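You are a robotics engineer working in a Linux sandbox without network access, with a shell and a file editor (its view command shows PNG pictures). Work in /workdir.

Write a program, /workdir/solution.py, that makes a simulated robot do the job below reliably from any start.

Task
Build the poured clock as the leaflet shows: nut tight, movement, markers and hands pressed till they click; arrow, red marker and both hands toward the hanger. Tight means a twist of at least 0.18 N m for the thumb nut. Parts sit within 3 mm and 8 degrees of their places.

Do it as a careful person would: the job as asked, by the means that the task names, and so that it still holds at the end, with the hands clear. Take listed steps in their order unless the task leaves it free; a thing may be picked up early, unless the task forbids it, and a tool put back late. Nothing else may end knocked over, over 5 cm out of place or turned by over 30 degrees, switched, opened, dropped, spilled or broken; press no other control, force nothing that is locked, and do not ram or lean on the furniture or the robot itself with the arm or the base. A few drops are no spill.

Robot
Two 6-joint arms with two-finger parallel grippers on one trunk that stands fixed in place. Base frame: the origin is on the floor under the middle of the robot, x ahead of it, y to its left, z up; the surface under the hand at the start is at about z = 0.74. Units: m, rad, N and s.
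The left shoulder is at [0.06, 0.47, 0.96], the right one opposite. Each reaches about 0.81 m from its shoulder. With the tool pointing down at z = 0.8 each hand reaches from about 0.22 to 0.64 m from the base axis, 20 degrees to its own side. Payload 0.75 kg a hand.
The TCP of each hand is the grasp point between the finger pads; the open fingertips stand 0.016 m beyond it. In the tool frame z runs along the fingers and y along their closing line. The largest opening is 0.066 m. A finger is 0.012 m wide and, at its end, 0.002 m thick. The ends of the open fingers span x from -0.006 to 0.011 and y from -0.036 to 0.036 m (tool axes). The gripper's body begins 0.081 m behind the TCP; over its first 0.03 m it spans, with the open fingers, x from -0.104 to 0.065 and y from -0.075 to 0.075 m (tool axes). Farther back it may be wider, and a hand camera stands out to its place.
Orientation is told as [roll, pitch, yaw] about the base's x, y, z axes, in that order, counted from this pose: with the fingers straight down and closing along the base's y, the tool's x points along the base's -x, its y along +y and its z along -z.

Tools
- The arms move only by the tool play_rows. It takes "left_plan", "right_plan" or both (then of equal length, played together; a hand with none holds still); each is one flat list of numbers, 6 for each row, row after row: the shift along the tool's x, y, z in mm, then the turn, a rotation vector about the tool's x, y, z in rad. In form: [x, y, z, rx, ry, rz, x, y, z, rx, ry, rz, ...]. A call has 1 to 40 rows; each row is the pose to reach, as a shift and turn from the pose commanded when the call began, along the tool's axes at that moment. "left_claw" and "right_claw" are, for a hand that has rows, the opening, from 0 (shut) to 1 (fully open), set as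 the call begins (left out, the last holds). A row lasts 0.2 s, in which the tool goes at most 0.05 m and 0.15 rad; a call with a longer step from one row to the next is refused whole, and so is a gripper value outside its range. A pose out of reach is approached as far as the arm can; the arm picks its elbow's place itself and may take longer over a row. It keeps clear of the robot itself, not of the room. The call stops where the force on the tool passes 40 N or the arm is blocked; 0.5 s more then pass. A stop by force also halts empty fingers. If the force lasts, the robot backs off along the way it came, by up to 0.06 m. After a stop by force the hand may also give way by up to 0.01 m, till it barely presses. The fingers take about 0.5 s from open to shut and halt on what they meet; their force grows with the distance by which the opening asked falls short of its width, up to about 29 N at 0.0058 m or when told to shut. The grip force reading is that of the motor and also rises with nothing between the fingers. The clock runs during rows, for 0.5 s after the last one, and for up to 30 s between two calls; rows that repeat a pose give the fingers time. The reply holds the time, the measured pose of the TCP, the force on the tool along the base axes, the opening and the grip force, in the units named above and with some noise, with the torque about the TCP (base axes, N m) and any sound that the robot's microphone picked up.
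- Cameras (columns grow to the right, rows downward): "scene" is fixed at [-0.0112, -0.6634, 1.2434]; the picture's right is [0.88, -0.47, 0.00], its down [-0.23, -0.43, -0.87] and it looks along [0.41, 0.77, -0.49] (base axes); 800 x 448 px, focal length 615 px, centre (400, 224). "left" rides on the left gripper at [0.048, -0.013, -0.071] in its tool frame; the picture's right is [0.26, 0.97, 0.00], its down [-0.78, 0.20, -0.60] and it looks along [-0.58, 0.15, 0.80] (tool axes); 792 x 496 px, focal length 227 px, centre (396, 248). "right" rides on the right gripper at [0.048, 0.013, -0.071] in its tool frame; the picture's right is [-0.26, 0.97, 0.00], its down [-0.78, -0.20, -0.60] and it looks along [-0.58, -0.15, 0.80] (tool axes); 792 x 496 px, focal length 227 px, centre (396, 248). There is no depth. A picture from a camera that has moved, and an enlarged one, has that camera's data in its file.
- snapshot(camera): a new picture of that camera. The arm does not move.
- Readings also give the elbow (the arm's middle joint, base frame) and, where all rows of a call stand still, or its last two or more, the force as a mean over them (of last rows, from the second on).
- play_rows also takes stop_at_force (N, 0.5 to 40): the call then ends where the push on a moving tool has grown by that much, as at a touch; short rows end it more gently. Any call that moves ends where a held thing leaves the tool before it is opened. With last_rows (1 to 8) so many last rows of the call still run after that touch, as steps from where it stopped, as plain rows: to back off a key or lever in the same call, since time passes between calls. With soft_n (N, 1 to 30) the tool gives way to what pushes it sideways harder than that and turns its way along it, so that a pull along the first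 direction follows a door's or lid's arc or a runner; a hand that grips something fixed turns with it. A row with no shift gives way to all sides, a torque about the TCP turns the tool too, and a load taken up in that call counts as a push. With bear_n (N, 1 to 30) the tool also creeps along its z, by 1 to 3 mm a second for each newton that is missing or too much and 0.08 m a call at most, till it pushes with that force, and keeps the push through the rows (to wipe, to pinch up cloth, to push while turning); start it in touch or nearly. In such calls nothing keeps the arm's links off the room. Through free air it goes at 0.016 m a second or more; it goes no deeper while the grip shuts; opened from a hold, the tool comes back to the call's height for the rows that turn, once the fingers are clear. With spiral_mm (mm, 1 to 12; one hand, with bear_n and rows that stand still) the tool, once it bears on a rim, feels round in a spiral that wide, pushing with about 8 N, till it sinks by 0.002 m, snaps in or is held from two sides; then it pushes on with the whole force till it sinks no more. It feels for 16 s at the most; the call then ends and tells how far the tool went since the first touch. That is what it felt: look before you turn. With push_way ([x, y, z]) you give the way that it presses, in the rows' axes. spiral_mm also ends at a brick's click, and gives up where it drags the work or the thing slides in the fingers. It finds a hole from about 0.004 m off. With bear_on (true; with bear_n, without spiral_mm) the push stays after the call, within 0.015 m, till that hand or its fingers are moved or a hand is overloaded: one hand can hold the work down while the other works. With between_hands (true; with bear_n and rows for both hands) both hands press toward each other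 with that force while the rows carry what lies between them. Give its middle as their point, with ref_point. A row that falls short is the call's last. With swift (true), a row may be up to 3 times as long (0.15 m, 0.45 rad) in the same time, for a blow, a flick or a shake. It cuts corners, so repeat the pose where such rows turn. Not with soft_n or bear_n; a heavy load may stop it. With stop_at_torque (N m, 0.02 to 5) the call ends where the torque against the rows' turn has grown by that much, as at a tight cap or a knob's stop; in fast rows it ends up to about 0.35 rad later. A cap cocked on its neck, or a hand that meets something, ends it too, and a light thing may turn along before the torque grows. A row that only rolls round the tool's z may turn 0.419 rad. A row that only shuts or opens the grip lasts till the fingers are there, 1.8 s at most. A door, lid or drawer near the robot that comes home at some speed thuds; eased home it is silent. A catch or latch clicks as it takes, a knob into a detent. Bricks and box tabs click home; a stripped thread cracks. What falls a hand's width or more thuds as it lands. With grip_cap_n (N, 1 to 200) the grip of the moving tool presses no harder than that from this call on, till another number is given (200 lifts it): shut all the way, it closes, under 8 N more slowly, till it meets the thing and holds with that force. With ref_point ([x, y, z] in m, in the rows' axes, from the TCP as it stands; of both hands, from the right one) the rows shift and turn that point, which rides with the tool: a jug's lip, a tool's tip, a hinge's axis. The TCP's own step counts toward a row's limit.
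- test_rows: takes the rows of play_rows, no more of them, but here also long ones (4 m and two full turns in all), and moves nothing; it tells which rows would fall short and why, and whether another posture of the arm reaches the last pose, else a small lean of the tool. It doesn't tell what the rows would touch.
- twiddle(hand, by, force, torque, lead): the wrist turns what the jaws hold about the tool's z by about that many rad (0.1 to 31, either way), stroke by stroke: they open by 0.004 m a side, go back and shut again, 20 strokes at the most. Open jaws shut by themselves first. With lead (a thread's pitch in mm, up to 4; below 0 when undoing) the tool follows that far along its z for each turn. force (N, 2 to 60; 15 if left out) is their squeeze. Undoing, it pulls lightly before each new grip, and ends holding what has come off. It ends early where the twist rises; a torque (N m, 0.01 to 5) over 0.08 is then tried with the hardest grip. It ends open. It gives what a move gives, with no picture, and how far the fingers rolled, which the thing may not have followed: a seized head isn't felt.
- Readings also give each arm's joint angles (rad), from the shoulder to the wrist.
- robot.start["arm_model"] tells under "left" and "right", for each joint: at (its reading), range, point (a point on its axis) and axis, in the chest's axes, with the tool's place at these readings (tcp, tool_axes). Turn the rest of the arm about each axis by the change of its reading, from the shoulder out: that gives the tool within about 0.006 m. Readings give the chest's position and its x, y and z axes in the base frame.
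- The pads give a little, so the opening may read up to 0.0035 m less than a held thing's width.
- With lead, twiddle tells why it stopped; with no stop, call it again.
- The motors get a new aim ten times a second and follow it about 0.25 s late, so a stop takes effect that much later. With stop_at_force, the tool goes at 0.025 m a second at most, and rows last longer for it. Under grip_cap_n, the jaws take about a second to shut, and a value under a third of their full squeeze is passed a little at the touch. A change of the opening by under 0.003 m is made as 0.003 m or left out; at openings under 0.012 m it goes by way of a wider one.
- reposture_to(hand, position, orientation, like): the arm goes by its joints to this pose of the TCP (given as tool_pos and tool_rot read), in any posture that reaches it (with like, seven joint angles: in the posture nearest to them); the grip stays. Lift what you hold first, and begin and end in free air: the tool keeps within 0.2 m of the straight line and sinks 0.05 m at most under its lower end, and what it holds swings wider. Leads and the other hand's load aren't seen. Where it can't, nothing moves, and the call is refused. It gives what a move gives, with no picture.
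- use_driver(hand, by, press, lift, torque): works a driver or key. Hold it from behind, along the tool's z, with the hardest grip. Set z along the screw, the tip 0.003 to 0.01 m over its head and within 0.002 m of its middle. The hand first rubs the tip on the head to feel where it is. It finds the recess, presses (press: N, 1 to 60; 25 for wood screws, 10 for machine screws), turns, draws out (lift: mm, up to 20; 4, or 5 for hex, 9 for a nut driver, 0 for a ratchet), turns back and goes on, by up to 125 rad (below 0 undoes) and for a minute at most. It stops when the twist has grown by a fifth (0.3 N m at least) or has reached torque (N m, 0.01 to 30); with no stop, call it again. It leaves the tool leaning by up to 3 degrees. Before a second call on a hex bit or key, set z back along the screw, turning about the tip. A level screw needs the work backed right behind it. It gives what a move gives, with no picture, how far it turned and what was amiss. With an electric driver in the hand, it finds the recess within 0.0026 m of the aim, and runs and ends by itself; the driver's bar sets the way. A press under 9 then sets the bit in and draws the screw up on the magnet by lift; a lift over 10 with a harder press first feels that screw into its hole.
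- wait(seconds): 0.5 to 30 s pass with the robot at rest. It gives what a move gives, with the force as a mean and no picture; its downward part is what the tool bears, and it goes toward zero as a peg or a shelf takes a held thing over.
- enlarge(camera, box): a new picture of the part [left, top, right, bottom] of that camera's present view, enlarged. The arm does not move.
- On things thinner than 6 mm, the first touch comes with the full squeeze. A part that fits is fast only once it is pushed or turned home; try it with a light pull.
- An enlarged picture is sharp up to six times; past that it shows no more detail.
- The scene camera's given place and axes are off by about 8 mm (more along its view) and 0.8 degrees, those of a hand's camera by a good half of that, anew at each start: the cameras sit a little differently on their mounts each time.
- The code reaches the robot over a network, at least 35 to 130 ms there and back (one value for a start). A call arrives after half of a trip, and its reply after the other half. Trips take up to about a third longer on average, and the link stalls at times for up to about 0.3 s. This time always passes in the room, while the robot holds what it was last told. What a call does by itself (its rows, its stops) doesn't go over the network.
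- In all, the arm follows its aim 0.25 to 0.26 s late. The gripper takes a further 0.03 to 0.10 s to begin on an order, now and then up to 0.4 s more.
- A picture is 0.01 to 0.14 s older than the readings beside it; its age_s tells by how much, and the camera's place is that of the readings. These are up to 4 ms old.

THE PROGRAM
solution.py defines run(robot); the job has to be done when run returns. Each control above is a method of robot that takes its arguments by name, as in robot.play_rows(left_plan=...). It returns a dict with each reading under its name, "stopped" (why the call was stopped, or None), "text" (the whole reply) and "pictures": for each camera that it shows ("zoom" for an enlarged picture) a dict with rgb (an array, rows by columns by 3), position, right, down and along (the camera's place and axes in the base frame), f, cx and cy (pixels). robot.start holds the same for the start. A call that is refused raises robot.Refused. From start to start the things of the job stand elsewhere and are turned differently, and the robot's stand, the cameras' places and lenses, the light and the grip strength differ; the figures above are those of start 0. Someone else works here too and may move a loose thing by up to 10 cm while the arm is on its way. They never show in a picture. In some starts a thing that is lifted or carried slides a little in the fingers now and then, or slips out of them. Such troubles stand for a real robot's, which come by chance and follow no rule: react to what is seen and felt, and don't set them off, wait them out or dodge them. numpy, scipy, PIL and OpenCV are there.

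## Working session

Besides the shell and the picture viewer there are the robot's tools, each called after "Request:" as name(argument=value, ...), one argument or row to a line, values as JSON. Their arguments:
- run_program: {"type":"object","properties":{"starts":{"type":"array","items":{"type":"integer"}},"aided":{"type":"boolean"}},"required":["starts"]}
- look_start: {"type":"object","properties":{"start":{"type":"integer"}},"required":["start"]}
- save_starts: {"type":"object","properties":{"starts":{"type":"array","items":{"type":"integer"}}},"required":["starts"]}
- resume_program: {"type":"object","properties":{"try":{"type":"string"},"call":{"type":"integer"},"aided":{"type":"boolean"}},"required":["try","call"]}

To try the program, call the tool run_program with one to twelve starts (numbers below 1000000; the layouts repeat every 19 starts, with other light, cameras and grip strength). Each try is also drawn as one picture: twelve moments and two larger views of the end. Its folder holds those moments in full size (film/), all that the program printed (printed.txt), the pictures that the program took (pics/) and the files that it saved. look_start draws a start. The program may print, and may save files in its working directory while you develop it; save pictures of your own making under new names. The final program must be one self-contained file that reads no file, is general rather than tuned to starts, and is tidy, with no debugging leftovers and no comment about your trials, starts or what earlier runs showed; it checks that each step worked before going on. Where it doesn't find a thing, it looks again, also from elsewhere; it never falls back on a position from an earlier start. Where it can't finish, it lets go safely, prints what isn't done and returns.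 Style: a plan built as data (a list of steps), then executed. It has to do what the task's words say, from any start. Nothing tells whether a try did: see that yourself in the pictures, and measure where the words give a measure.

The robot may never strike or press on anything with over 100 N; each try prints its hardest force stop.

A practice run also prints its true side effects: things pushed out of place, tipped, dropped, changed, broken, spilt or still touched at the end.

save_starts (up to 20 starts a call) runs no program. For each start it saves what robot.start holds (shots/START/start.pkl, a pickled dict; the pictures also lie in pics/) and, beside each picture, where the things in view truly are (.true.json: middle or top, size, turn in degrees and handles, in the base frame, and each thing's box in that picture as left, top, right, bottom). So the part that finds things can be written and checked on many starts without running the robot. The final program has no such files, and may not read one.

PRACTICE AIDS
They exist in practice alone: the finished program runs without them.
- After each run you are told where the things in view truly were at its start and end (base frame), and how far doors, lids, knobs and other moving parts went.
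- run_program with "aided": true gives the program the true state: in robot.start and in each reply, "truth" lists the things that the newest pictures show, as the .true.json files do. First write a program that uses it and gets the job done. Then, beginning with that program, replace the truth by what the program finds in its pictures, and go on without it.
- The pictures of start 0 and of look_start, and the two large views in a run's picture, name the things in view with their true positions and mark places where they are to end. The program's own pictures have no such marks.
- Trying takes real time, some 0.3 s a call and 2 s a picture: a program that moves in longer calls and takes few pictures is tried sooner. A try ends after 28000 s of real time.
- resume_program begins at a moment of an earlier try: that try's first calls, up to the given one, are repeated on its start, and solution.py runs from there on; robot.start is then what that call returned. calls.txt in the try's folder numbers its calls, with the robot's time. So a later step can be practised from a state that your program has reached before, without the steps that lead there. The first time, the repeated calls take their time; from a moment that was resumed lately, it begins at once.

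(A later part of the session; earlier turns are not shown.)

```bash
cd /workdir && cat src/h_parts.py
```

```text
# ---------------------------------------------------------------- finding and taking the small parts

LEAFLET = 0.62
CENTRE = np.zeros(3)
ANGLES = np.arange(-110, 111, 10) * DEG
PITCHES = np.arange(0, 37, 4) * DEG


def survey(cell, spot, sought):
    """Looks down on a spot and notes the loose parts that lie round it, on the table or on the dial."""
    for arm in (cell.right, cell.left):
        try:
            pose = viewing_pose(arm, spot, 0.3, -0.6 * outward(arm, spot))
            break
        except Trouble:
            continue
    else:
        return
    travel(cell.use(arm), pose, opening=arm.FULL_OPENING)
    view, middle = arm.look(spot, 0.14), cell.dial[:3, 3]
    fallen = sought if cell.troubled and not sought.pointed else None
    found = [(kind, pose) for kind, pose in parts_in(view, KINDS, spot, 0.2, fallen) if not hides(cell.dial, view, pose[:3, 3])]
    if length(spot[:2] - middle[:2]) < 0.2 and cell.troubled:
        found += [(kind, pose) for kind, pose in parts_in(view, KINDS, middle, 0.11, fallen) if loose_on_dial(cell, pose)]
    for kind, pose in found:
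        forget(cell, pose)
        cell.parts.append((kind, pose))


def loose_on_dial(cell, pose):
    place = apply(inverse(cell.dial), pose[:3, 3])
    mounts = np.array([CENTRE, *cell.filled])
    return length(place[:2]) < DIAL_RADIUS and length(mounts[:, :2] - place[:2]).min() > 6 * MM


def hides(dial, view, point):
    """Whether a point on the table is behind the dial, so that what is seen there stands on the dial."""
    return length(view.on_plane(view.project(point), dial[2, 3]) - dial[:3, 3]) < DIAL_RADIUS


def forget(cell, pose):
    cell.parts = [(kind, other) for kind, other in cell.parts if length((other - pose)[:2, 3]) > 14 * MM]


def is_real(cell, kind, pose):
    """Tells a part near the leaflet from a printed one by a look from another side."""
    if pose[0, 3] < LEAFLET - 0.06:
        return True
    arm = cell.use(cell.right)
    try:
        travel(arm, viewing_pose(arm, pose[:3, 3], 0.25, 0.0, 50 * DEG))
    except Trouble:
        return False
    view = arm.look(pose[:3, 3], 0.05)
    return bool(kind.fit_fallen(view, apply(pose, kind.height / 2 * UP)) if tilt(pose) else kind.fit(view, pose, 5 * MM))


def find_part(cell, kind):
    """The pose of a loose part of that kind; if none is known, one spot after another is searched."""
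    for _ in range(len(cell.spots) + 1):
        known = [pose for other, pose in cell.parts if other is kind]
        for pose in sorted(known, key=lambda pose: length((pose - cell.dial)[:2, 3]) - tilt(pose)):
            if is_real(cell, kind, pose):
                return pose
            forget(cell, pose)
        cell.spots.append(cell.spots.pop(0))
        survey(cell, cell.spots[-1], kind)
    raise Trouble(f"no {kind.name} is to be found")


def strain(arm, point, angle, pitch):
    """How awkward it is for the arm to work at a point with the fingers so."""
    tool = hand_pose(point, angle, pitch)
    wrist = tool[:3, 3] - 0.2 * tool[:3, 2] - arm.shoulder
    reach = max(length(wrist), length(wrist + 0.08 * UP))
    overhang = 0.104 * np.cos(pitch) - 0.097 * np.sin(pitch)
    if reach > 0.588 or abs(wrap(angle)) > 110 * DEG or overhang > max(LEAFLET - point[0], 0.065):
        return np.inf
    slope = np.arcsin(wrist[2] / length(wrist)) - np.arccos(length(wrist) / 0.606)
    bend = np.arccos((np.cos(slope) * way(bearing(wrist)) + np.sin(slope) * UP) @ tool[:3, 2])
    return (max(reach - 0.555, 0) / 0.02 + (max(0.55 - bend, 0) / 0.12) ** 2 + near_trunk(shifted(tool, [-0.025, 0, 0])) / 0.015
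            + (wrap(angle - bearing(wrist)) / 1.5) ** 2 * (0.3 + 2 * np.sin(pitch)))


def retry_cost(cell, deed, arm, angle):
    """Ways of turning the fingers that were tried for a deed in this step count as dearer."""
    return sum(2 * np.cos(angle - other) ** 8 for *who, other in cell.turns if who == [deed, arm.side])


def crowding(cell, kind, point, angle):
    """How much other loose parts stand in the way of the fingers that open round a part."""
    cost = 0.0
    for other, pose in cell.parts:
        along, across = np.abs(turn_z(-angle) @ (pose[:3, 3] - point))[:2]
        room = np.hypot(max(along - 8 * MM, 0), max(abs(across - kind.radius - 6 * MM) - 6 * MM, 0)) - other.radius
        cost += np.clip(1 - room / (2 * MM), 0, 2.5) ** 2 * (np.hypot(along, across) > 10 * MM)
    return cost


class Hold:
    """The easiest way for an arm to take a part from one pose to another with its fingers at a given pitch."""

    def __init__(self, cell, arm, pitch, kind, start, end, view):
        def at_start(angle):
            point = start[:3, 3]
            return strain(arm, point, angle, pitch) + retry_cost(cell, "pick", arm, angle) + crowding(cell, kind, point, angle)

        def at_end(angle):
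            blind = 0.0 if view is None else max(abs(wrap(angle - view)) - 75 * DEG, 0) / (35 * DEG)
            return strain(arm, end[:3, 3], angle, pitch) + blind ** 2

        def blade_hidden(angle):
            return kind.pointed * min(12 * np.sin(angle - heading(start)) ** 2, 3.0)

        self.arm, self.pitch, self.kind = arm, pitch, kind
        if kind.pointed:
            swing = wrap(heading(end) - heading(start))
            self.first = min(ANGLES, key=lambda a: at_start(a) + at_end(a + swing) + blade_hidden(a))
            self.last = self.first + swing
        else:
            self.last = min(ANGLES, key=at_end)
            self.first = min(ANGLES, key=lambda a: at_start(a) + 0.3 * abs(a - self.last))
        self.twist = self.first - heading(start) if kind.pointed else 0.0
        self.cost = at_start(self.first) + at_end(self.last) + blade_hidden(self.first) + (pitch / (22 * DEG)) ** 2

    def turned(self, pose, angle):
        """A round part counts as pointing the way the fingers do."""
        return pose if self.kind.pointed else pose @ frame(turn_z(angle - heading(pose)))

    def at(self, place):
        return self.turned(place, self.last)

    def grasp(self, pose):
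        return hand_pose(pose[:3, 3] + (self.kind.grip + 3 * MM * np.sin(self.pitch)) * UP, heading(pose) + self.twist, self.pitch)


def plan_hold(cell, arms, kind, start, end, view=None):
    """The easiest hold of all; view is the way in which the camera had best look at the end."""
    return min((Hold(cell, arm, pitch, kind, start, end, view) for arm in arms for pitch in PITCHES), key=lambda hold: hold.cost)


def pick(cell, hold, guess):
    arm, kind = cell.use(hold.arm), hold.kind

    def locate(guess):
        view = arm.look(guess[:3, 3], 0.04)
        seen = kind.fit(view, guess, 4 * MM)
        for pose in [level_at(seen.pose)] if seen else [pose for _, pose in parts_in(view, [kind], guess[:3, 3], 0.03)]:
            return hold.turned(pose, hold.first)
        raise Trouble(f"the {kind.name} is no longer where it was")

    forget(cell, guess)
    cell.last_seen = guess
    cell.turns.append(("pick", arm.side, hold.first))
    pose = approach(arm, hold.turned(guess, hold.first), hold.grasp, [0.022], 2 * kind.radius + 11 * MM, locate, CARRY)
    take(arm, hold.grasp(pose), 2 * kind.radius, squeeze=kind.squeeze)
    cell.load = Load(arm, kind.name, kind.shape, pose)
    cell.load.taken[1, 3] = 0


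def tip_back(cell, kind, pose):
    """Pushes a part that lies on its side over onto its foot, or one that lies aslant off what it leans on."""
    def effort(arm, angle, pitch):
        return strain(arm, middle, angle, pitch) + (pitch / (30 * DEG)) ** 2 + retry_cost(cell, "push", arm, angle)

    middle = apply(pose, kind.height / 2 * UP)
    arm, angle, pitch = min(itertools.product(cell.arms, ANGLES, PITCHES), key=lambda option: effort(*option))
    forget(cell, pose)
    if effort(arm, angle, pitch) == np.inf:
        raise Trouble(f"the {kind.name} is out of reach")
    cell.turns.append(("push", arm.side, angle))
    travel(cell.use(arm), hand_pose(middle + 0.04 * UP, angle, pitch), opening=0.05)
    view = arm.look(middle, 0.04)
    for middle in kind.places(Plan(view, middle, 0.035, 1.25 * MM), 0.5)[:2]:
        seen = kind.fit_fallen(view, middle)
        if seen:
            break
    else:
        raise Trouble(f"the {kind.name} is no longer where it was")
    middle, axis = apply(seen.pose, kind.height / 2 * UP), seen.pose[:3, 2]
    if abs(axis[2]) > 0.4:
        push = way(bearing(axis * axis[2]))
    elif kind in (NUT, WASHER):
        clear = way(bearing(middle - cell.dial[:3, 3])) - way(outward(arm, middle))
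        push = way(bearing(axis)) * np.copysign(1, axis @ clear) * cell.choose(kind.name, [1, -1], lambda sense: -sense / 2)
    else:
        push = -way(bearing(axis))
    corners = apply(seen.pose, kind.hull.corners)
    behind, top = ((middle - corners) @ push).max() + 10 * MM, corners[:, 2].max() - 0.3 * kind.radius
    start = hand_pose([*(middle - behind * push)[:2], top], angle, pitch)
    arm.move(raised(start, 0.02), start, pace=0.01, opening=0)
    arm.settle(start, PADS, 2 * MM, 1 * MM)
    arm.move(shifted(start, (behind + 4 * MM) * push), pace=0.003, free=False)
    arm.move(raised(arm.tool, 0.03), pace=0.02)
    cell.last_seen = level(middle + kind.radius * push)


def find_standing(cell, kind):
    """The pose of a loose part that stands on its foot; the search begins where the last one was lost."""
    for _ in range(4):
        if cell.last_seen is not None:
            spot = np.array([*cell.last_seen[:2, 3], TRAY])
            cell.spots = [other for other in cell.spots if length(other - spot) > 0.03] + [spot]
            survey(cell, spot, kind)
        pose = find_part(cell, kind)
        if not tilt(pose):
            return pose
        cell.last_seen = pose
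        tip_back(cell, kind, pose)
    raise Trouble(f"the {kind.name} has fallen over")


def follow_blade(cell, kind, view):
    """Tells by its blade how far a held hand has turned in the fingers; one whose blade is hidden is taken anew."""
    load = cell.load
    hand, clearness = kind.aimed(view, load.pose, 30)
    turned = inverse(load.pose) @ hand
    if clearness > 1.5 and abs(heading(turned)) > 2.5 * DEG:
        load.held, load.taken = load.held @ turned, load.taken @ turned
    elif clearness <= 1.5 and not cell.troubled:
        raise Trouble(f"the {kind.name} has turned in the fingers")


def fetch(cell, kind, place, hover, view=None):
    """Brings a part over a place on the dial; if neither arm reaches both ends, it changes hands on the dial's face."""
    start, end = find_standing(cell, kind), cell.dial @ frame(place=place)
    hold = plan_hold(cell, cell.arms, kind, start, end, view)
    if hold.cost > 6:
        stop = shifted(cell.dial, -0.042 * way(outward(cell.right, cell.dial[:3, 3])))
        first, second = plan_hold(cell, [cell.right], kind, start, stop), plan_hold(cell, cell.arms, kind, stop, end, view)
        if first.cost + second.cost + 2 < hold.cost:
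            pick(cell, first, start)
            cell.put_down(first.at(stop))
            hold, start = second, stop
    if hold.cost == np.inf:
        forget(cell, start)
        raise Trouble(f"the {kind.name} is out of reach")
    pick(cell, hold, start)

    def look():
        """One picture tells how the part sits in the fingers and where its place is."""
        for _ in range(3):
            seat = hold.at(cell.dial @ frame(place=place))
            if length((cell.load.pose - seat)[:2, 3]) > 10 * MM:
                travel(hold.arm, cell.load.tool_for(raised(seat, hover)), height=CARRY)
            view = hold.arm.look(apply(hold.arm.tool, [0.015, 0, TIP]), 0.045)
            cell.load.refit(view)
            if kind.pointed and abs(np.sin(hold.twist)) < 0.4:
                follow_blade(cell, kind, view)
            see_dial(cell, view)
            seat = hold.at(cell.dial @ frame(place=place))
            if length((cell.load.pose - seat)[:2, 3]) < 10 * MM:
                return seat
        raise Trouble("the clock does not stay in its place")
    return look


# ---------------------------------------------------------------- the spindle's parts and the markers

SPINDLE_TOP = 29.5 * MM
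NUT_FLATS = 23 * MM


def come_over(cell, place):
    """Brings a hand over a place on the dial, as upright as can be, and looks at it."""
    def effort(arm, angle, pitch):
        change = min(length(apply(arm.tool, PADS) - point) / 0.15, 1) + 0.3 * abs(wrap(angle - looking(arm.tool)))
        return strain(arm, point, angle, pitch) + (pitch / (12 * DEG)) ** 2 + retry_cost(cell, "press", arm, angle) + change

    for _ in range(3):
        point = apply(cell.dial, place)
        arm, angle, pitch = min(itertools.product(cell.arms, ANGLES, PITCHES), key=lambda option: effort(*option))
        travel(cell.use(arm), hand_pose([*point[:2], CARRY], angle, pitch), height=CARRY, opening=0.035)
        view = arm.look(point, 0.055)
        see_dial(cell, view)
        if length(apply(cell.dial, place) - point) < 10 * MM:
            return view
    raise Trouble("the clock does not stay in its place")


def spot_part(cell, view, kind, place, lifts):
    """Where a part is that sits at a place on the dial, or about so much (mm) higher; None if it is not there."""
    seats = [cell.dial @ frame(place=place + lift * MM * UP) for lift in lifts]
    fits = [fit_placed(view, shaded(kind.shape), seat, [0.8, 0.8, 3, 1, 1, 4], 2 * MM) for seat in seats]
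    seen = max(fits, key=lambda fit: fit.quality)
    return seen.pose if seen.quality > 0.5 and kind.colour_fits(seen) else None


def is_mounted(cell, kind, place, lifts):
    """After some trouble, finds the clock again and tells whether the part got to its place all the same."""
    if not cell.troubled:
        return False
    look_at_dial(cell, cell.left)
    return spot_part(cell, come_over(cell, place), kind, place, lifts) is not None


def slip_on(cell, kind, rest):
    """Lets a ring down the spindle till it rests about that high over the dial."""
    place, lifts = rest * UP, (0, 3, 7, 11, 15)
    if not is_mounted(cell, kind, place, lifts):
        look = fetch(cell, kind, CENTRE, SPINDLE_TOP + 10 * MM)
        load, arm = cell.load, cell.load.arm
        for _ in range(5):
            seat = look()
            goal = load.tool_for(raised(seat, SPINDLE_TOP))
            arm.line_up(goal, load.point, 4 * MM, 0.6 * MM)
            arm.lower(goal, load.point, 3 * MM)
            arm.move(load.tool_for(raised(seat, max(rest - 7 * MM, 1 * MM))), pace=0.004, free=False)
            if load.height_over(seat) < max(rest + 4 * MM, 12 * MM):
                break
            arm.move(raised(arm.tool, SPINDLE_TOP + 6 * MM - load.height_over(seat)), pace=0.01)
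        else:
            raise Trouble(f"the {kind.name} does not go down the spindle")
        cell.let_go(arm, load.width + 14 * MM)
    for _ in range(3):
        view = come_over(cell, place)
        ring = spot_part(cell, view, kind, place, lifts)
        if ring is None:
            raise Trouble(f"the {kind.name} is not on the spindle")
        if ring[2, 3] - cell.dial[2, 3] < rest + 2.5 * MM:
            return
        press_on(cell, view.arm, ring[:3, 3] + kind.height * UP, 16 * MM, 6)
    raise Trouble(f"the {kind.name} hangs on the spindle")


def look_at_nut(cell, arm, height):
    """Where the nut is on the spindle, given about how high it stands over the dial."""
    view = arm.look(cell.dial[:3, 3], 0.055)
    see_dial(cell, view)
    nut = spot_part(cell, view, NUT, height * UP, (0, 3, -3))
    if nut is None:
        raise Trouble("the nut is not on the spindle")
    return nut[:3, 3]


def press_movement_back(cell, height):
    """Presses a movement that has come loose home again, through the nut that stands about so high over the dial."""
    arm = come_over(cell, CENTRE).arm
    press_on(cell, arm, look_at_nut(cell, arm, height) + NUT.height * UP, 15 * MM, 22, 30, 38)


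def tighten_nut(cell):
    """Screws the nut down in long strokes of the wrist, pressing on it so that the case holds still."""
    arm, wound = cell.use(cell.left), 2.75

    def over(nut, height=2.5 * MM):
        pose = upright(nut + height * UP, outward(arm, nut))
        joints = arm.posture(pose)
        if joints is None:
            raise Trouble("the nut is out of reach")
        return pose @ frame(turn_z(joints[5] - wound))

    if cell.troubled:
        look_at_dial(cell, arm)
    if cell.snaps - cell.pops < cell.fast:
        press_movement_back(cell, 11.5 * MM)
    travel(cell.use(arm), over(cell.dial[:3, 3], 0.04), opening=0.042)
    nut = look_at_nut(cell, arm, 9 * MM)
    arm.move(over(nut, 3.5 * MM), pace=0.012, opening=0.036)
    friction = []
    for _ in range(14):
        height = nut[2] - cell.dial[2, 3]
        near_seat = height < 5.6 * MM
        arm.settle(over(nut), TIPS, 1.3 * MM, 1.3 * MM)
        arm.grip(0, grip_cap_n=FULL_GRIP)
        if not -1.5 * MM < arm.opening - NUT_FLATS < 4 * MM:
            raise Trouble("the fingers missed the nut")
        arm.push(TIPS, 14)
        if not arm.roll(2 * wound, 0.25 if near_seat else 0.41, stop_at_torque=0.15):
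            friction += [] if near_seat else [arm.twist]
        elif near_seat and arm.joints[5] > -1.9 and nip_up(arm, np.median(friction or [0.15])):
            arm.push(TIPS, 0)
            return cell.let_go(arm, 0.036)
        if arm.opening < NUT_FLATS - 1.5 * MM:
            raise Trouble("the nut slides out of the fingers")
        arm.push(TIPS, 0, opening=0.036)
        arm.roll(arm.joints[5] - wound)
        nut = look_at_nut(cell, arm, max(height - 1 * MM, 4 * MM))
    raise Trouble("the nut does not get tight")


def nip_up(arm, friction):
    """Turns the seated nut in small steps till the twist, less the wrist's friction, is well over what is asked."""
    arm.push(TIPS, 15)
    twists, narrowest = [0.0], arm.opening
    for _ in range(9):
        if arm.opening < NUT_FLATS - 1.5 * MM:
            return False
        arm.roll(0.1)
        twists.append(arm.twist - friction)
        narrowest = min(narrowest, arm.opening)
        slipping = arm.opening > narrowest + 0.7 * MM and max(twists) > 0.25
        if np.mean(twists[-2:]) > 0.29 or twists[-1] > 0.33 or slipping:
            return True
    return np.mean(twists[-4:]) > 0.22


def press_in(cell, kind, place, mouth, hover, view=None):
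    """Sets a part on its pin or shaft, lets go and presses on it till it clicks."""
    if not cell.clicked and not is_mounted(cell, kind, place, (0, 3)):
        set_in(cell, fetch(cell, kind, place, hover, view), mouth)
        load = cell.load
        if kind.pointed:
            press(cell, load.arm, load.point, 20, 28)
        else:
            load.arm.push(load.point, 0)
        cell.let_go(load.arm, load.width + 14 * MM, 0.03)
    for attempt in range(4):
        if cell.clicked:
            break
        if cell.pops and attempt % 2 and not kind.pointed:
            press_movement_back(cell, 4 * MM)
            continue
        view = come_over(cell, place)
        part = spot_part(cell, view, kind, place, (0, 3))
        if part is None:
            cell.last_seen = cell.dial @ frame(place=place)
            raise Trouble(f"the {kind.name} is not in its place")
        press_on(cell, view.arm, part[:3, 3] + (kind.height + 1 * MM) * UP, 9 * MM if kind is HOUR_HAND else 3 * MM, 22, 30, 38)


def press_marker(cell, kind, hour):
    pin = PINS[hour % 12]
    press_in(cell, kind, pin, 6 * MM, 13 * MM, heading(cell.dial) + bearing(pin))
    cell.confirm_click(kind.name)
    cell.filled.append(pin)


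def way_to_twelve(cell, kind, place):
    """The angle by which a hand on the spindle would have to turn to point to twelve."""
    for twist, pitch in ((0, 0), (0, 0.5), (1.4, 0.3), (-1.4, 0.3)):
        view = look_at_dial(cell, cell.left, twist, pitch)
        hand, clearness = kind.aimed(view, cell.dial @ frame(place=place))
        if clearness > 2.8:
            return wrap(heading(cell.dial) - heading(hand))
    raise Trouble(f"the {kind.name} is not to be seen on the spindle")


def press_hand(cell, kind, seat, mouth):
    """Presses a hand on and checks where it points; if that is not twelve, it is turned by its hub and pressed on again."""
    press_in(cell, kind, seat * UP, mouth, SPINDLE_TOP + 8 * MM - seat)
    amiss = way_to_twelve(cell, kind, seat * UP)
    if abs(amiss) < 4.5 * DEG:
        return cell.confirm_click(kind.name)
    arm, hub = cell.left, apply(cell.dial, seat * UP)
    grasp = upright(hub + 4.5 * MM * UP, outward(arm, hub) - amiss / 2)
    travel(arm, raised(grasp, 0.025), opening=2 * kind.radius + 14 * MM)
    take(arm, grasp, 2 * kind.radius)
    arm.roll(-amiss, 0.15)
    press(cell, arm, TIPS, 20, 28)
    raise Trouble(f"the {kind.name} had to be turned")
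```

```bash
cd /workdir && cat src/f_cell.py && cat src/d2_things.py
```

```text
# ---------------------------------------------------------------- the work cell

TRAVEL = 0.845
CARRY = 0.817
PADS = np.array([PAD_MIDDLE, 0, TIP])
TIPS = np.array([0, 0, TIP])


def hand_pose(point, angle, pitch=0.0, lean=0.0):
    """Tool pose with the middle of the pads' ends at a point.

    The camera looks toward angle; pitch swings the fingers that way and lean rolls them to its left."""
    rotation = turn_z(angle) @ turn([0, -pitch, 0]) @ turn([lean, 0, 0]) @ TOOL_DOWN
    return frame(rotation, np.asarray(point) - rotation @ PADS)


def upright(point, angle):
    """Tool pose with the fingers straight down and the wrist's axis through a point between their ends."""
    return frame(turn_z(angle) @ TOOL_DOWN, point + TIP * UP)


def looking(tool):
    """The way in which the hand's camera looks."""
    return bearing(-tool[:3, 0])


def outward(arm, point):
    return bearing(point - arm.shoulder)


def viewing_pose(arm, target, distance, twist=0.0, pitch=0.0):
    """A reachable tool pose from which the camera sees the target clear of the fingers."""
    for swing in sorted(np.arange(0, 70, 5) * DEG, key=lambda swing: abs(swing - pitch)):
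        rotation = turn_z(outward(arm, target)) @ turn([0, -swing, 0]) @ turn_z(twist) @ TOOL_DOWN
        pose = frame(rotation, target - rotation @ (arm.mount[:3, 3] + distance * np.array([-0.16, 0, 0.99])))
        if arm.posture(pose) is not None:
            return pose
    raise Trouble(f"the {arm.side} arm cannot look there")


def travel(arm, *goals, height=TRAVEL, **options):
    """Goes to the first goal over everything on the table, then on through the others."""
    def lifted(pose):
        return raised(pose, max(0.0, height - apply(pose, TIPS)[2]))

    here, there = arm.tool, goals[0]
    near = length((there - here)[:2, 3]) < 0.015 and length(gap(here, there)[3:]) < 0.3
    route = [] if near else [lifted(pose) for pose in (here, there) if lifted(pose)[2, 3] > pose[2, 3] + 1 * MM]
    arm.move(*route, *goals, **options)


class Load:
    """A thing in an arm's fingers, and where it was taken from."""

    def __init__(self, arm, name, shape, origin):
        self.arm, self.name, self.shape, self.origin = arm, name, shaded(shape), origin
        self.held = self.taken = inverse(arm.tool) @ origin
        self.width = arm.opening

    @property
    def pose(self):
        return self.arm.tool @ self.held

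    @property
    def point(self):
        return self.held[:3, 3]

    def tool_for(self, place):
        return place @ inverse(self.held)

    def height_over(self, place):
        return (self.pose[:3, 3] - place[:3, 3]) @ place[:3, 2]

    def refit(self, view):
        """Measures anew how the thing sits in the fingers."""
        camera = inverse(self.arm.mount)
        start, expected = camera @ self.held, camera @ self.taken
        firm, slid = belief([2, 1, 1.5, 1, 2, 4], camera[:3, :3]), belief([4, 1, 4, 2, 12, 10], camera[:3, :3])
        best = None
        for prior, shift in ((firm, 0), (firm, 2.5), (firm, -2.5), (slid, 0), (slid, 2), (slid, -2), (slid, 5), (slid, -5)):
            seen = fit_outline(view, self.shape, shifted(start, [0, shift * MM, 0]), expected, prior, 2 * MM)
            if best is None or seen.quality > best.quality + 0.08:
                best = seen
            if best.quality > 0.75:
                break
        if best.quality < 0.45 or self.arm.opening < self.width - 3 * MM:
            raise Trouble(f"the {self.name} does not sit right in the fingers")
        self.held = best.in_hand
        return best


class Cell:
    """The robot, and what is known about the things on its table."""

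    def __init__(self, robot):
        self.robot = robot
        self.left, self.right = self.arms = [Arm(robot, side, self.link) for side in ("left", "right")]
        self.snaps = self.pops = self.fast = 0
        self.pattern = self.load = None
        self.dial = self.case = self.stand = self.tray_edge = None
        self.parts, self.spots, self.filled = [], [], []
        self.troubled, self.last_seen, self.tried, self.turns = False, None, [], []

    def link(self, name, **arguments):
        try:
            reply = getattr(self.robot, name)(**arguments)
        except self.robot.Refused as refusal:
            raise Trouble(f"{name} was refused: {refusal}") from None
        for arm in self.arms:
            if arm.side + "_tool_pos" in reply:
                arm.take_reading(reply)
        heard = str(reply.get("heard"))
        self.snaps += heard.count("snap") + heard.count("click")
        self.pops += heard.count("pop")
        return reply

    @property
    def clicked(self):
        """Whether one more part is fast than before this step; a pop means that one has come loose again."""
        return self.snaps - self.pops > self.fast

    def confirm_click(self, name):
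        if not self.clicked:
            raise Trouble(f"the {name} does not click home")
        self.fast = self.snaps = self.snaps - self.pops
        self.pops = 0

    def choose(self, name, grasps, cost):
        """The cheapest way to take a thing; those that were tried in this step count as dearer."""
        best = min(grasps, key=lambda grasp: cost(grasp) + 1.5 * self.tried.count(grasp))
        if cost(best) == np.inf:
            raise Trouble(f"the {name} is out of reach")
        self.tried.append(best)
        return best

    def park(self, arm):
        place = np.array([0.33, arm.shoulder[1] * 0.9, 0.95])
        if length(apply(arm.tool, TIPS) - place) > 0.03:
            travel(arm, hand_pose(place, outward(arm, place)))

    def use(self, arm):
        """Takes the other arm out of this one's way."""
        self.park(self.left if arm is self.right else self.right)
        return arm

    def search(self, arm, name, spots, height, places, fit, size):
        """Looks from above at one spot after another till the thing is found and fitted."""
        for x, y in spots if self.last_seen is None else [self.last_seen[:2, 3], *spots]:
            spot = np.array([x, y, height])
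            travel(arm, viewing_pose(arm, spot, 0.31))
            for place in places(arm.look(), spot, 0.25)[:2]:
                for twist, pitch in ((0, 0), (1.2, 0), (0, 0.5)):
                    try:
                        travel(arm, viewing_pose(arm, place, 0.17 + 1.4 * size, twist, pitch))
                    except Trouble:
                        continue
                    view = arm.look(place, size + 0.03)
                    nearer = places(view, place, size + 0.08)
                    if not len(nearer):
                        break
                    place = nearer[0]
                    seen = fit(view, place)
                    if seen:
                        return seen
        raise Trouble(f"the {name} is not to be found")

    def let_go(self, arm, opening, rise=0.035):
        arm.grip(opening)
        self.load = None
        arm.move(raised(arm.tool, rise), pace=0.02)

    def put_down(self, place):
        load = self.load
        travel(load.arm, load.tool_for(raised(place, 15 * MM)), height=CARRY + max(0.0, apply(load.arm.tool, TIPS)[2] - load.pose[2, 3]))
        load.arm.move(load.tool_for(place), pace=0.005, free=False)
        self.let_go(load.arm, load.width + 14 * MM)

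    def recover(self):
        """Puts back what is held, or notes where it was lost, and lifts both hands clear."""
        if self.load and self.load.arm.opening < self.load.width - 3 * MM:
            self.last_seen = self.load.pose
        elif self.load:
            try:
                self.last_seen = self.load.origin
                self.put_down(self.load.origin)
            except Trouble as trouble:
                print(f"the {self.load.name} could not be put back: {trouble}")
        self.load = None
        for arm in self.arms:
            low = TRAVEL - apply(arm.tool, TIPS)[2]
            if low > 0.005:
                self.let_go(arm, max(arm.opening + 10 * MM, 0.03), low)


def approach(arm, guess, grasp_for, hovers, opening, locate, height=TRAVEL):
    """Comes down over a thing by stages and looks at each whether it is where it was last seen; gives its pose."""
    for _ in range(4):
        for hover in hovers:
            travel(arm, raised(grasp_for(guess), hover), height=height, opening=opening)
            before, guess = guess, locate(guess)
            if length(gap(before, guess)[:2]) > 6 * MM or abs(gap(before, guess)[5]) > 8 * DEG:
                break
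        else:
            arm.settle(raised(grasp_for(guess), hover), PADS, 3 * MM, 5 * MM)
            return guess
    raise Trouble("the thing does not stay in its place")


def take(arm, grasp, width, squeeze=FULL_GRIP):
    """Goes down onto a grasp and shuts the fingers; checks that they hold something of that width."""
    arm.move(raised(grasp, 1 * MM), pace=0.012)
    arm.settle(grasp, PADS, 1.5 * MM, 1.2 * MM)
    arm.push(PADS, 0)
    arm.grip(0, grip_cap_n=squeeze)
    if not -3.5 * MM < arm.opening - width < 1.5 * MM:
        arm.grip(width + 12 * MM)
        raise Trouble("the fingers missed what they were to take")


def feel_in(load, seat, mouth, aside):
    """Lowers the load onto a pin whose tip is that high over the seat; lifts it off again unless it sinks in."""
    arm, goal = load.arm, load.tool_for(shifted(seat, mouth * UP + aside))
    arm.line_up(goal, load.point, 3 * MM, 0.5 * MM)
    arm.lower(goal, load.point, 4 * MM)
    if load.height_over(seat) > mouth - 2.8 * MM and length(arm.miss(goal, load.point)[:2]) < 2 * MM:
        arm.push(load.point, 4, 8, toward=goal)
    if load.height_over(seat) < mouth - 2 * MM:
        return True
    arm.lower(goal, load.point, -6 * MM)
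    return False


def set_in(cell, look, mouth):
    """Feels the load into its seat, at more and more distance from where it seems to be; look gives the seat's pose."""
    for attempt in range(16):
        aside = 0.4 * MM * np.sqrt(max(attempt - 2, 0)) * way(2.4 * attempt)
        if feel_in(cell.load, look(), mouth, aside) or cell.clicked:
            return
    raise Trouble(f"the {cell.load.name} does not find its seat")


def press(cell, arm, point, *forces):
    """Presses with a point of the tool, harder and harder, till something clicks."""
    snaps = cell.snaps
    for force in forces:
        if cell.snaps == snaps and not cell.clicked:
            arm.push(point, 0.3 * force, 0.65 * force, force, force, 0.5 * force, 0)


def press_on(cell, arm, top, opening, *forces):
    """Presses on a top with the fingertips, turned as they are."""
    corner = PADS + [np.clip(-0.04 * arm.tool[2, 0], -5 * MM, 5 * MM), 0, 0]
    goal = shifted(arm.tool, top - apply(arm.tool, corner))
    cell.turns.append(("press", arm.side, looking(arm.tool)))
    arm.move(raised(goal, 7 * MM), pace=0.012, opening=opening)
    arm.line_up(goal, corner, 4 * MM, 1.2 * MM)
    arm.lower(goal, corner, 4 * MM)
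    press(cell, arm, corner, *forces)
    arm.move(raised(arm.tool, 0.03), pace=0.02)

# ---------------------------------------------------------------- the other things

TABLE = 0.740
TRAY = 0.744
NEAR_EDGE = 0.2
STAND_FACE = 0.7945
CASE_FLOOR = 8 * MM
CASE_RIM = 26 * MM
FACE = 32 * MM
FULL_GRIP = 200


def rounded_box(middle, half, height, radius):
    ball = np.vstack([ring(radius * np.cos(a), radius * np.sin(a), 12) for a in np.linspace(-np.pi / 2, np.pi / 2, 5)])
    corners = block((middle - half + radius, middle + half - radius), (radius - half, half - radius), (radius, height - radius))
    return (corners[:, None] + ball).reshape(-1, 3)


def off_notch(points):
    return np.abs(np.arctan2(points[:, 1], points[:, 0])) > 0.16


def marker_shape(radius, tone):
    dome = np.vstack([ring(radius * np.cos(a), 9 + 1.5 * np.sin(a)) for a in (0, 0.4, 0.8, 1.2)])
    return [Piece(drum(radius, 0, 9), ANY, marks=48), Piece(dome, tone, marks=48)]


def blade(root, shoulder, widest, tip):
    return Piece([[x, side * y, 1.5] for x, y in ((0, root), (shoulder, widest), (tip, 0)) for side in (1, -1)], LIGHT, marks=70)


CASE_ROUND = [Piece(drum(75, 0, 26, 72), WARM, False, 100, off_notch), Piece(ring(66, 26, 72), DARK, False, 70, off_notch)]
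HANGER = [Piece(block((70, 122), (-11, 11), (3,)), WARM, False, 60, lambda points: points[:, 0] > 84)]
CRADLE = [Piece(block((-36.4, 26.4), (side * 28.6, side * 31.4), (14.7,)), LIGHT, False, 40) for side in (1, -1)] + [
    Piece(block((end * 28.6 - 5, end * 31.4 - 5), (side * 14.2, side * 28), (14.7,)), LIGHT, False, 16,
          lambda points: np.abs(points[:, 1]) < 27) for side in (1, -1) for end in (1, -1)]
CASE_OUTSIDE = HANGER + [Piece(drum(74.5, 0, 26, 72), marks=0)] + CASE_ROUND
CASE = CASE_OUTSIDE + CRADLE
SPINDLE = [Piece(drum(3.7, 18, 31.5, 16), WARM, marks=24), Piece(drum(3.4, 31.5, 38.5, 16), WARM, marks=20),
           Piece(drum(2.65, 38.5, 47.6, 16), ANY, marks=24),
           Piece(np.vstack([drum(1.75, 47.6, 52.1, 16), ring(0.9, 53.6, 16)]), ANY, marks=16)]
MOVEMENT = [Piece(rounded_box(-5, 28, 18, 2.5), DARK, marks=100),
            Piece([[11.6, 7.4, 18], [11.6, -7.4, 18], [21.8, 0, 18]], RED, False, 36)] + SPINDLE


def case_places(view, centre, half):
    plan = Plan(view, centre + 0.02 * UP, half, 3 * MM)
    return [place - 0.02 * UP for place in plan.discs(np.clip(plan.colours @ WARM, 0.1, 0.65), 75 * MM, 0.12, 0.4)]


def fit_case(view, place):
    seen = fit_placed(view, CASE_ROUND[:1], level(place), [15, 15, 4, 1, 1, 1], 15 * MM)
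    seen = fit_placed(view, CASE_ROUND, seen.pose, [5, 5, 4, 1, 1, 1], 4 * MM)
    local, warmth = best_heading(view, seen.local, *strip(86, 121, 7.5, 15, 3), WARM)
    seen = fit_placed(view, CASE, view.pose @ local, [3, 3, 3, 1, 1, 3], 2.5 * MM)
    return seen if warmth > 1.5 and seen.quality > 0.5 and seen.count > 100 else None


def movement_places(view, centre, half):
    plan = Plan(view, centre + 0.014 * UP, half, 2 * MM)
    return [place - 0.014 * UP for place in plan.discs(plan.colours @ DARK, 29 * MM, 0.3, 0.6, 1.6) if place[0] > NEAR_EDGE]


def fit_movement(view, place):
    """The movement by its red arrow and its outline, level or aslant, or None."""
    spots = np.mgrid[-42:43:1.5, -42:43:1.5, 18:19].reshape(3, -1).T
    colours, shown = colours_at(view, inverse(view.pose) @ level(place), spots)
    red = shown & (colours @ RED > 0.6) & (colours[:, 1] - colours[:, 2] < 0.4)
    if red.sum() < 5:
        return None
    arrow = np.median(spots[red], 0) * [MM, MM, 0]
    for spread, slants, turns in (([5, 5, 4, 1, 1, 20], [np.zeros(3)], np.arange(-7, 8)),
                                  ([9, 9, 12, 10, 10, 20], [0.3 * way(k * np.pi / 3) for k in range(6)], np.arange(-2, 3))):
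        fits = []
        for angle, slant in itertools.product(bearing(arrow) + 0.4 * turns, slants):
            guess = frame(turn(slant), place + arrow + length(slant) * 0.03 * UP) @ level(-15 * MM * way(angle), angle)
            seen = fit_placed(view, MOVEMENT[:2], guess, spread, 8 * MM)
            fits.append(fit_placed(view, MOVEMENT, seen.pose, np.array(spread) * [0.6, 0.6, 0.7, 1, 1, 0.25], 1.5 * MM))
        seen = max(fits, key=lambda fit: fit.quality)
        if seen.quality > 0.6 and seen.count > 70:
            return seen
    return None


class Kind:
    """A kind of small part: its shape, its size (mm) and the tone by which it stands out."""

    def __init__(self, name, shape, radius, height, tone, least, looks_right, grip=3, pointed=False):
        self.name, self.shape, self.radius, self.height = name, shape, radius * MM, height * MM
        self.tone, self.least, self.looks_right, self.pointed = tone, least, looks_right, pointed
        self.grip, self.squeeze = grip * MM, FULL_GRIP if height > 5 else 8
        self.hull = Piece(np.vstack([piece.corners for piece in shape[pointed:]]) / MM, ANY, marks=80)

    def places(self, plan, faintest=1.0):
        return plan.discs(plan.colours @ self.tone, self.radius, faintest * self.least, 0.7, 1.8)

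    def colour_fits(self, sighting):
        level_seen = self.height * (1 if tilt(sighting.pose) < 10 * DEG else 0.5)
        (top, shown), (ground, bare) = (colours_at(sighting.view, sighting.local, ring(share * self.radius / MM, height / MM, 16))
                                        for share, height in ((0.7, level_seen), (2.0, 0.0)))
        if shown.sum() < 4 or bare.sum() < 4:
            return False
        colour = np.median(top[shown], 0)
        return self.looks_right(colour, colour @ LIGHT - np.median(ground[bare] @ LIGHT))

    def aimed(self, view, pose, degrees=180):
        """A hand turned about its hub, so far at most, to where the picture shows its blade, and how clearly it does."""
        edges = strip(13, 0.8 * self.shape[0].corners[:, 0].max() / MM, 2.5, 7, 1.5)
        local, clearness = best_heading(view, inverse(view.pose) @ pose, *edges, LIGHT, degrees=degrees)
        return view.pose @ local, clearness

    def fit(self, view, guess, slack):
        """The part standing near a guessed pose, or None."""
        seen = fit_placed(view, self.shape[self.pointed:], guess, [slack / MM, slack / MM, 3, 1, 1, 10], slack)
        pose = seen.pose
        if self.pointed:
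            pose = self.aimed(view, pose)[0]
        seen = fit_placed(view, self.shape, pose, [2, 2, 2, 0.7, 0.7, 6], 1.2 * MM)
        return seen if seen.quality > 0.6 and seen.count > 25 and self.colour_fits(seen) else None

    def fit_fallen(self, view, middle):
        """The part lying on its side or aslant, with its middle near a point, or None."""
        fits = []
        for slant, k in itertools.product((0.5, np.pi / 2), range(8)):
            guess = frame(turn(slant * way(k * np.pi / 4)), middle) @ frame(place=-self.height / 2 * UP)
            seen = fit_placed(view, [self.hull], guess, [5, 5, 4, 15, 15, 15], 4 * MM)
            fits.append(fit_placed(view, [self.hull], seen.pose, [2, 2, 2, 5, 5, 5], 1.2 * MM))
        seen = max(fits, key=lambda fit: fit.quality)
        return seen if seen.quality > 0.7 and seen.count > 40 and self.colour_fits(seen) else None


def is_white(colour, lighter):
    return abs(colour @ WARM) < 0.3 and lighter > -0.15


def is_brass(colour, lighter):
    return colour[1] - colour[2] > 0.4 and colour[0] - colour[1] < 0.5


def is_red(colour, lighter):
    return colour[0] - colour[1] > 0.5


def is_black(colour, lighter):
    return abs(colour @ WARM) < 0.3 and lighter < -0.25


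WASHER = Kind("rubber washer", [Piece(drum(14, 0, 4), DARK, marks=72)], 14, 4, DARK, 0.3, is_black, 0.5)
NUT = Kind("thumb nut", [Piece(drum(12.7, 0, 9), ANY, marks=60), Piece(ring(12.7, 9), WARM, marks=60), Piece(ring(4.3, 9), ANY, False, 24)],
           13, 9, WARM, 0.3, is_brass, 5.5)
RED_MARKER = Kind("red marker", marker_shape(8.5, RED), 8.5, 9, RED, 0.35, is_red)
BRASS_MARKER = Kind("brass marker", marker_shape(8.5, WARM), 8.5, 9, WARM, 0.3, is_brass)
WHITE_MARKER = Kind("white marker", marker_shape(6.5, LIGHT), 6.5, 9, LIGHT, 0.06, is_white)
HOUR_HAND = Kind("hour hand", [blade(3.5, 34.3, 5.5, 47.7), Piece(drum(9, 0, 8.5), ANY, marks=48),
                               Piece(ring(9, 8.5), LIGHT, marks=48), Piece(ring(2.8, 8.5), DARK, False, 16)],
                 9, 8.5, LIGHT, 0.06, is_white, pointed=True)
MINUTE_HAND = Kind("minute hand", [blade(4, 49.5, 4, 68.7), Piece(drum(7, 0, 8.7), ANY, marks=48),
                                   Piece(np.vstack([ring(7, 8.7), ring(5.6, 10.2)]), WARM, marks=48)],
                   7, 9, WARM, 0.25, is_brass, pointed=True)
KINDS = [WASHER, NUT, RED_MARKER, BRASS_MARKER, HOUR_HAND, MINUTE_HAND, WHITE_MARKER]


def parts_in(view, kinds, centre, half, fallen=None):
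    """The small parts that stand round a centre, as (kind, pose) pairs; those of one kind may have fallen over."""
    def is_new(place):
        return all(length(place[:2] - pose[:2, 3]) > kind.radius + 3 * MM for kind, pose in kept)

    plan = Plan(view, centre + 11 * MM * UP, half, 1.25 * MM)
    found = [(kind, kind.fit(view, level(top - kind.height * UP), 4 * MM)) for kind in kinds for top in kind.places(plan)[:25]]
    kept = []
    for kind, seen in sorted((pair for pair in found if pair[1]), key=lambda pair: -pair[1].quality):
        if is_new(seen.pose[:3, 3]):
            kept.append((kind, level_at(seen.pose)))
    for middle in [place for place in fallen.places(plan, 0.5) if is_new(place)][:6] if fallen else []:
        seen = fallen.fit_fallen(view, middle)
        if seen and is_new(seen.pose[:3, 3]):
            kept.append((fallen, resting(seen.pose)))
    return kept
```

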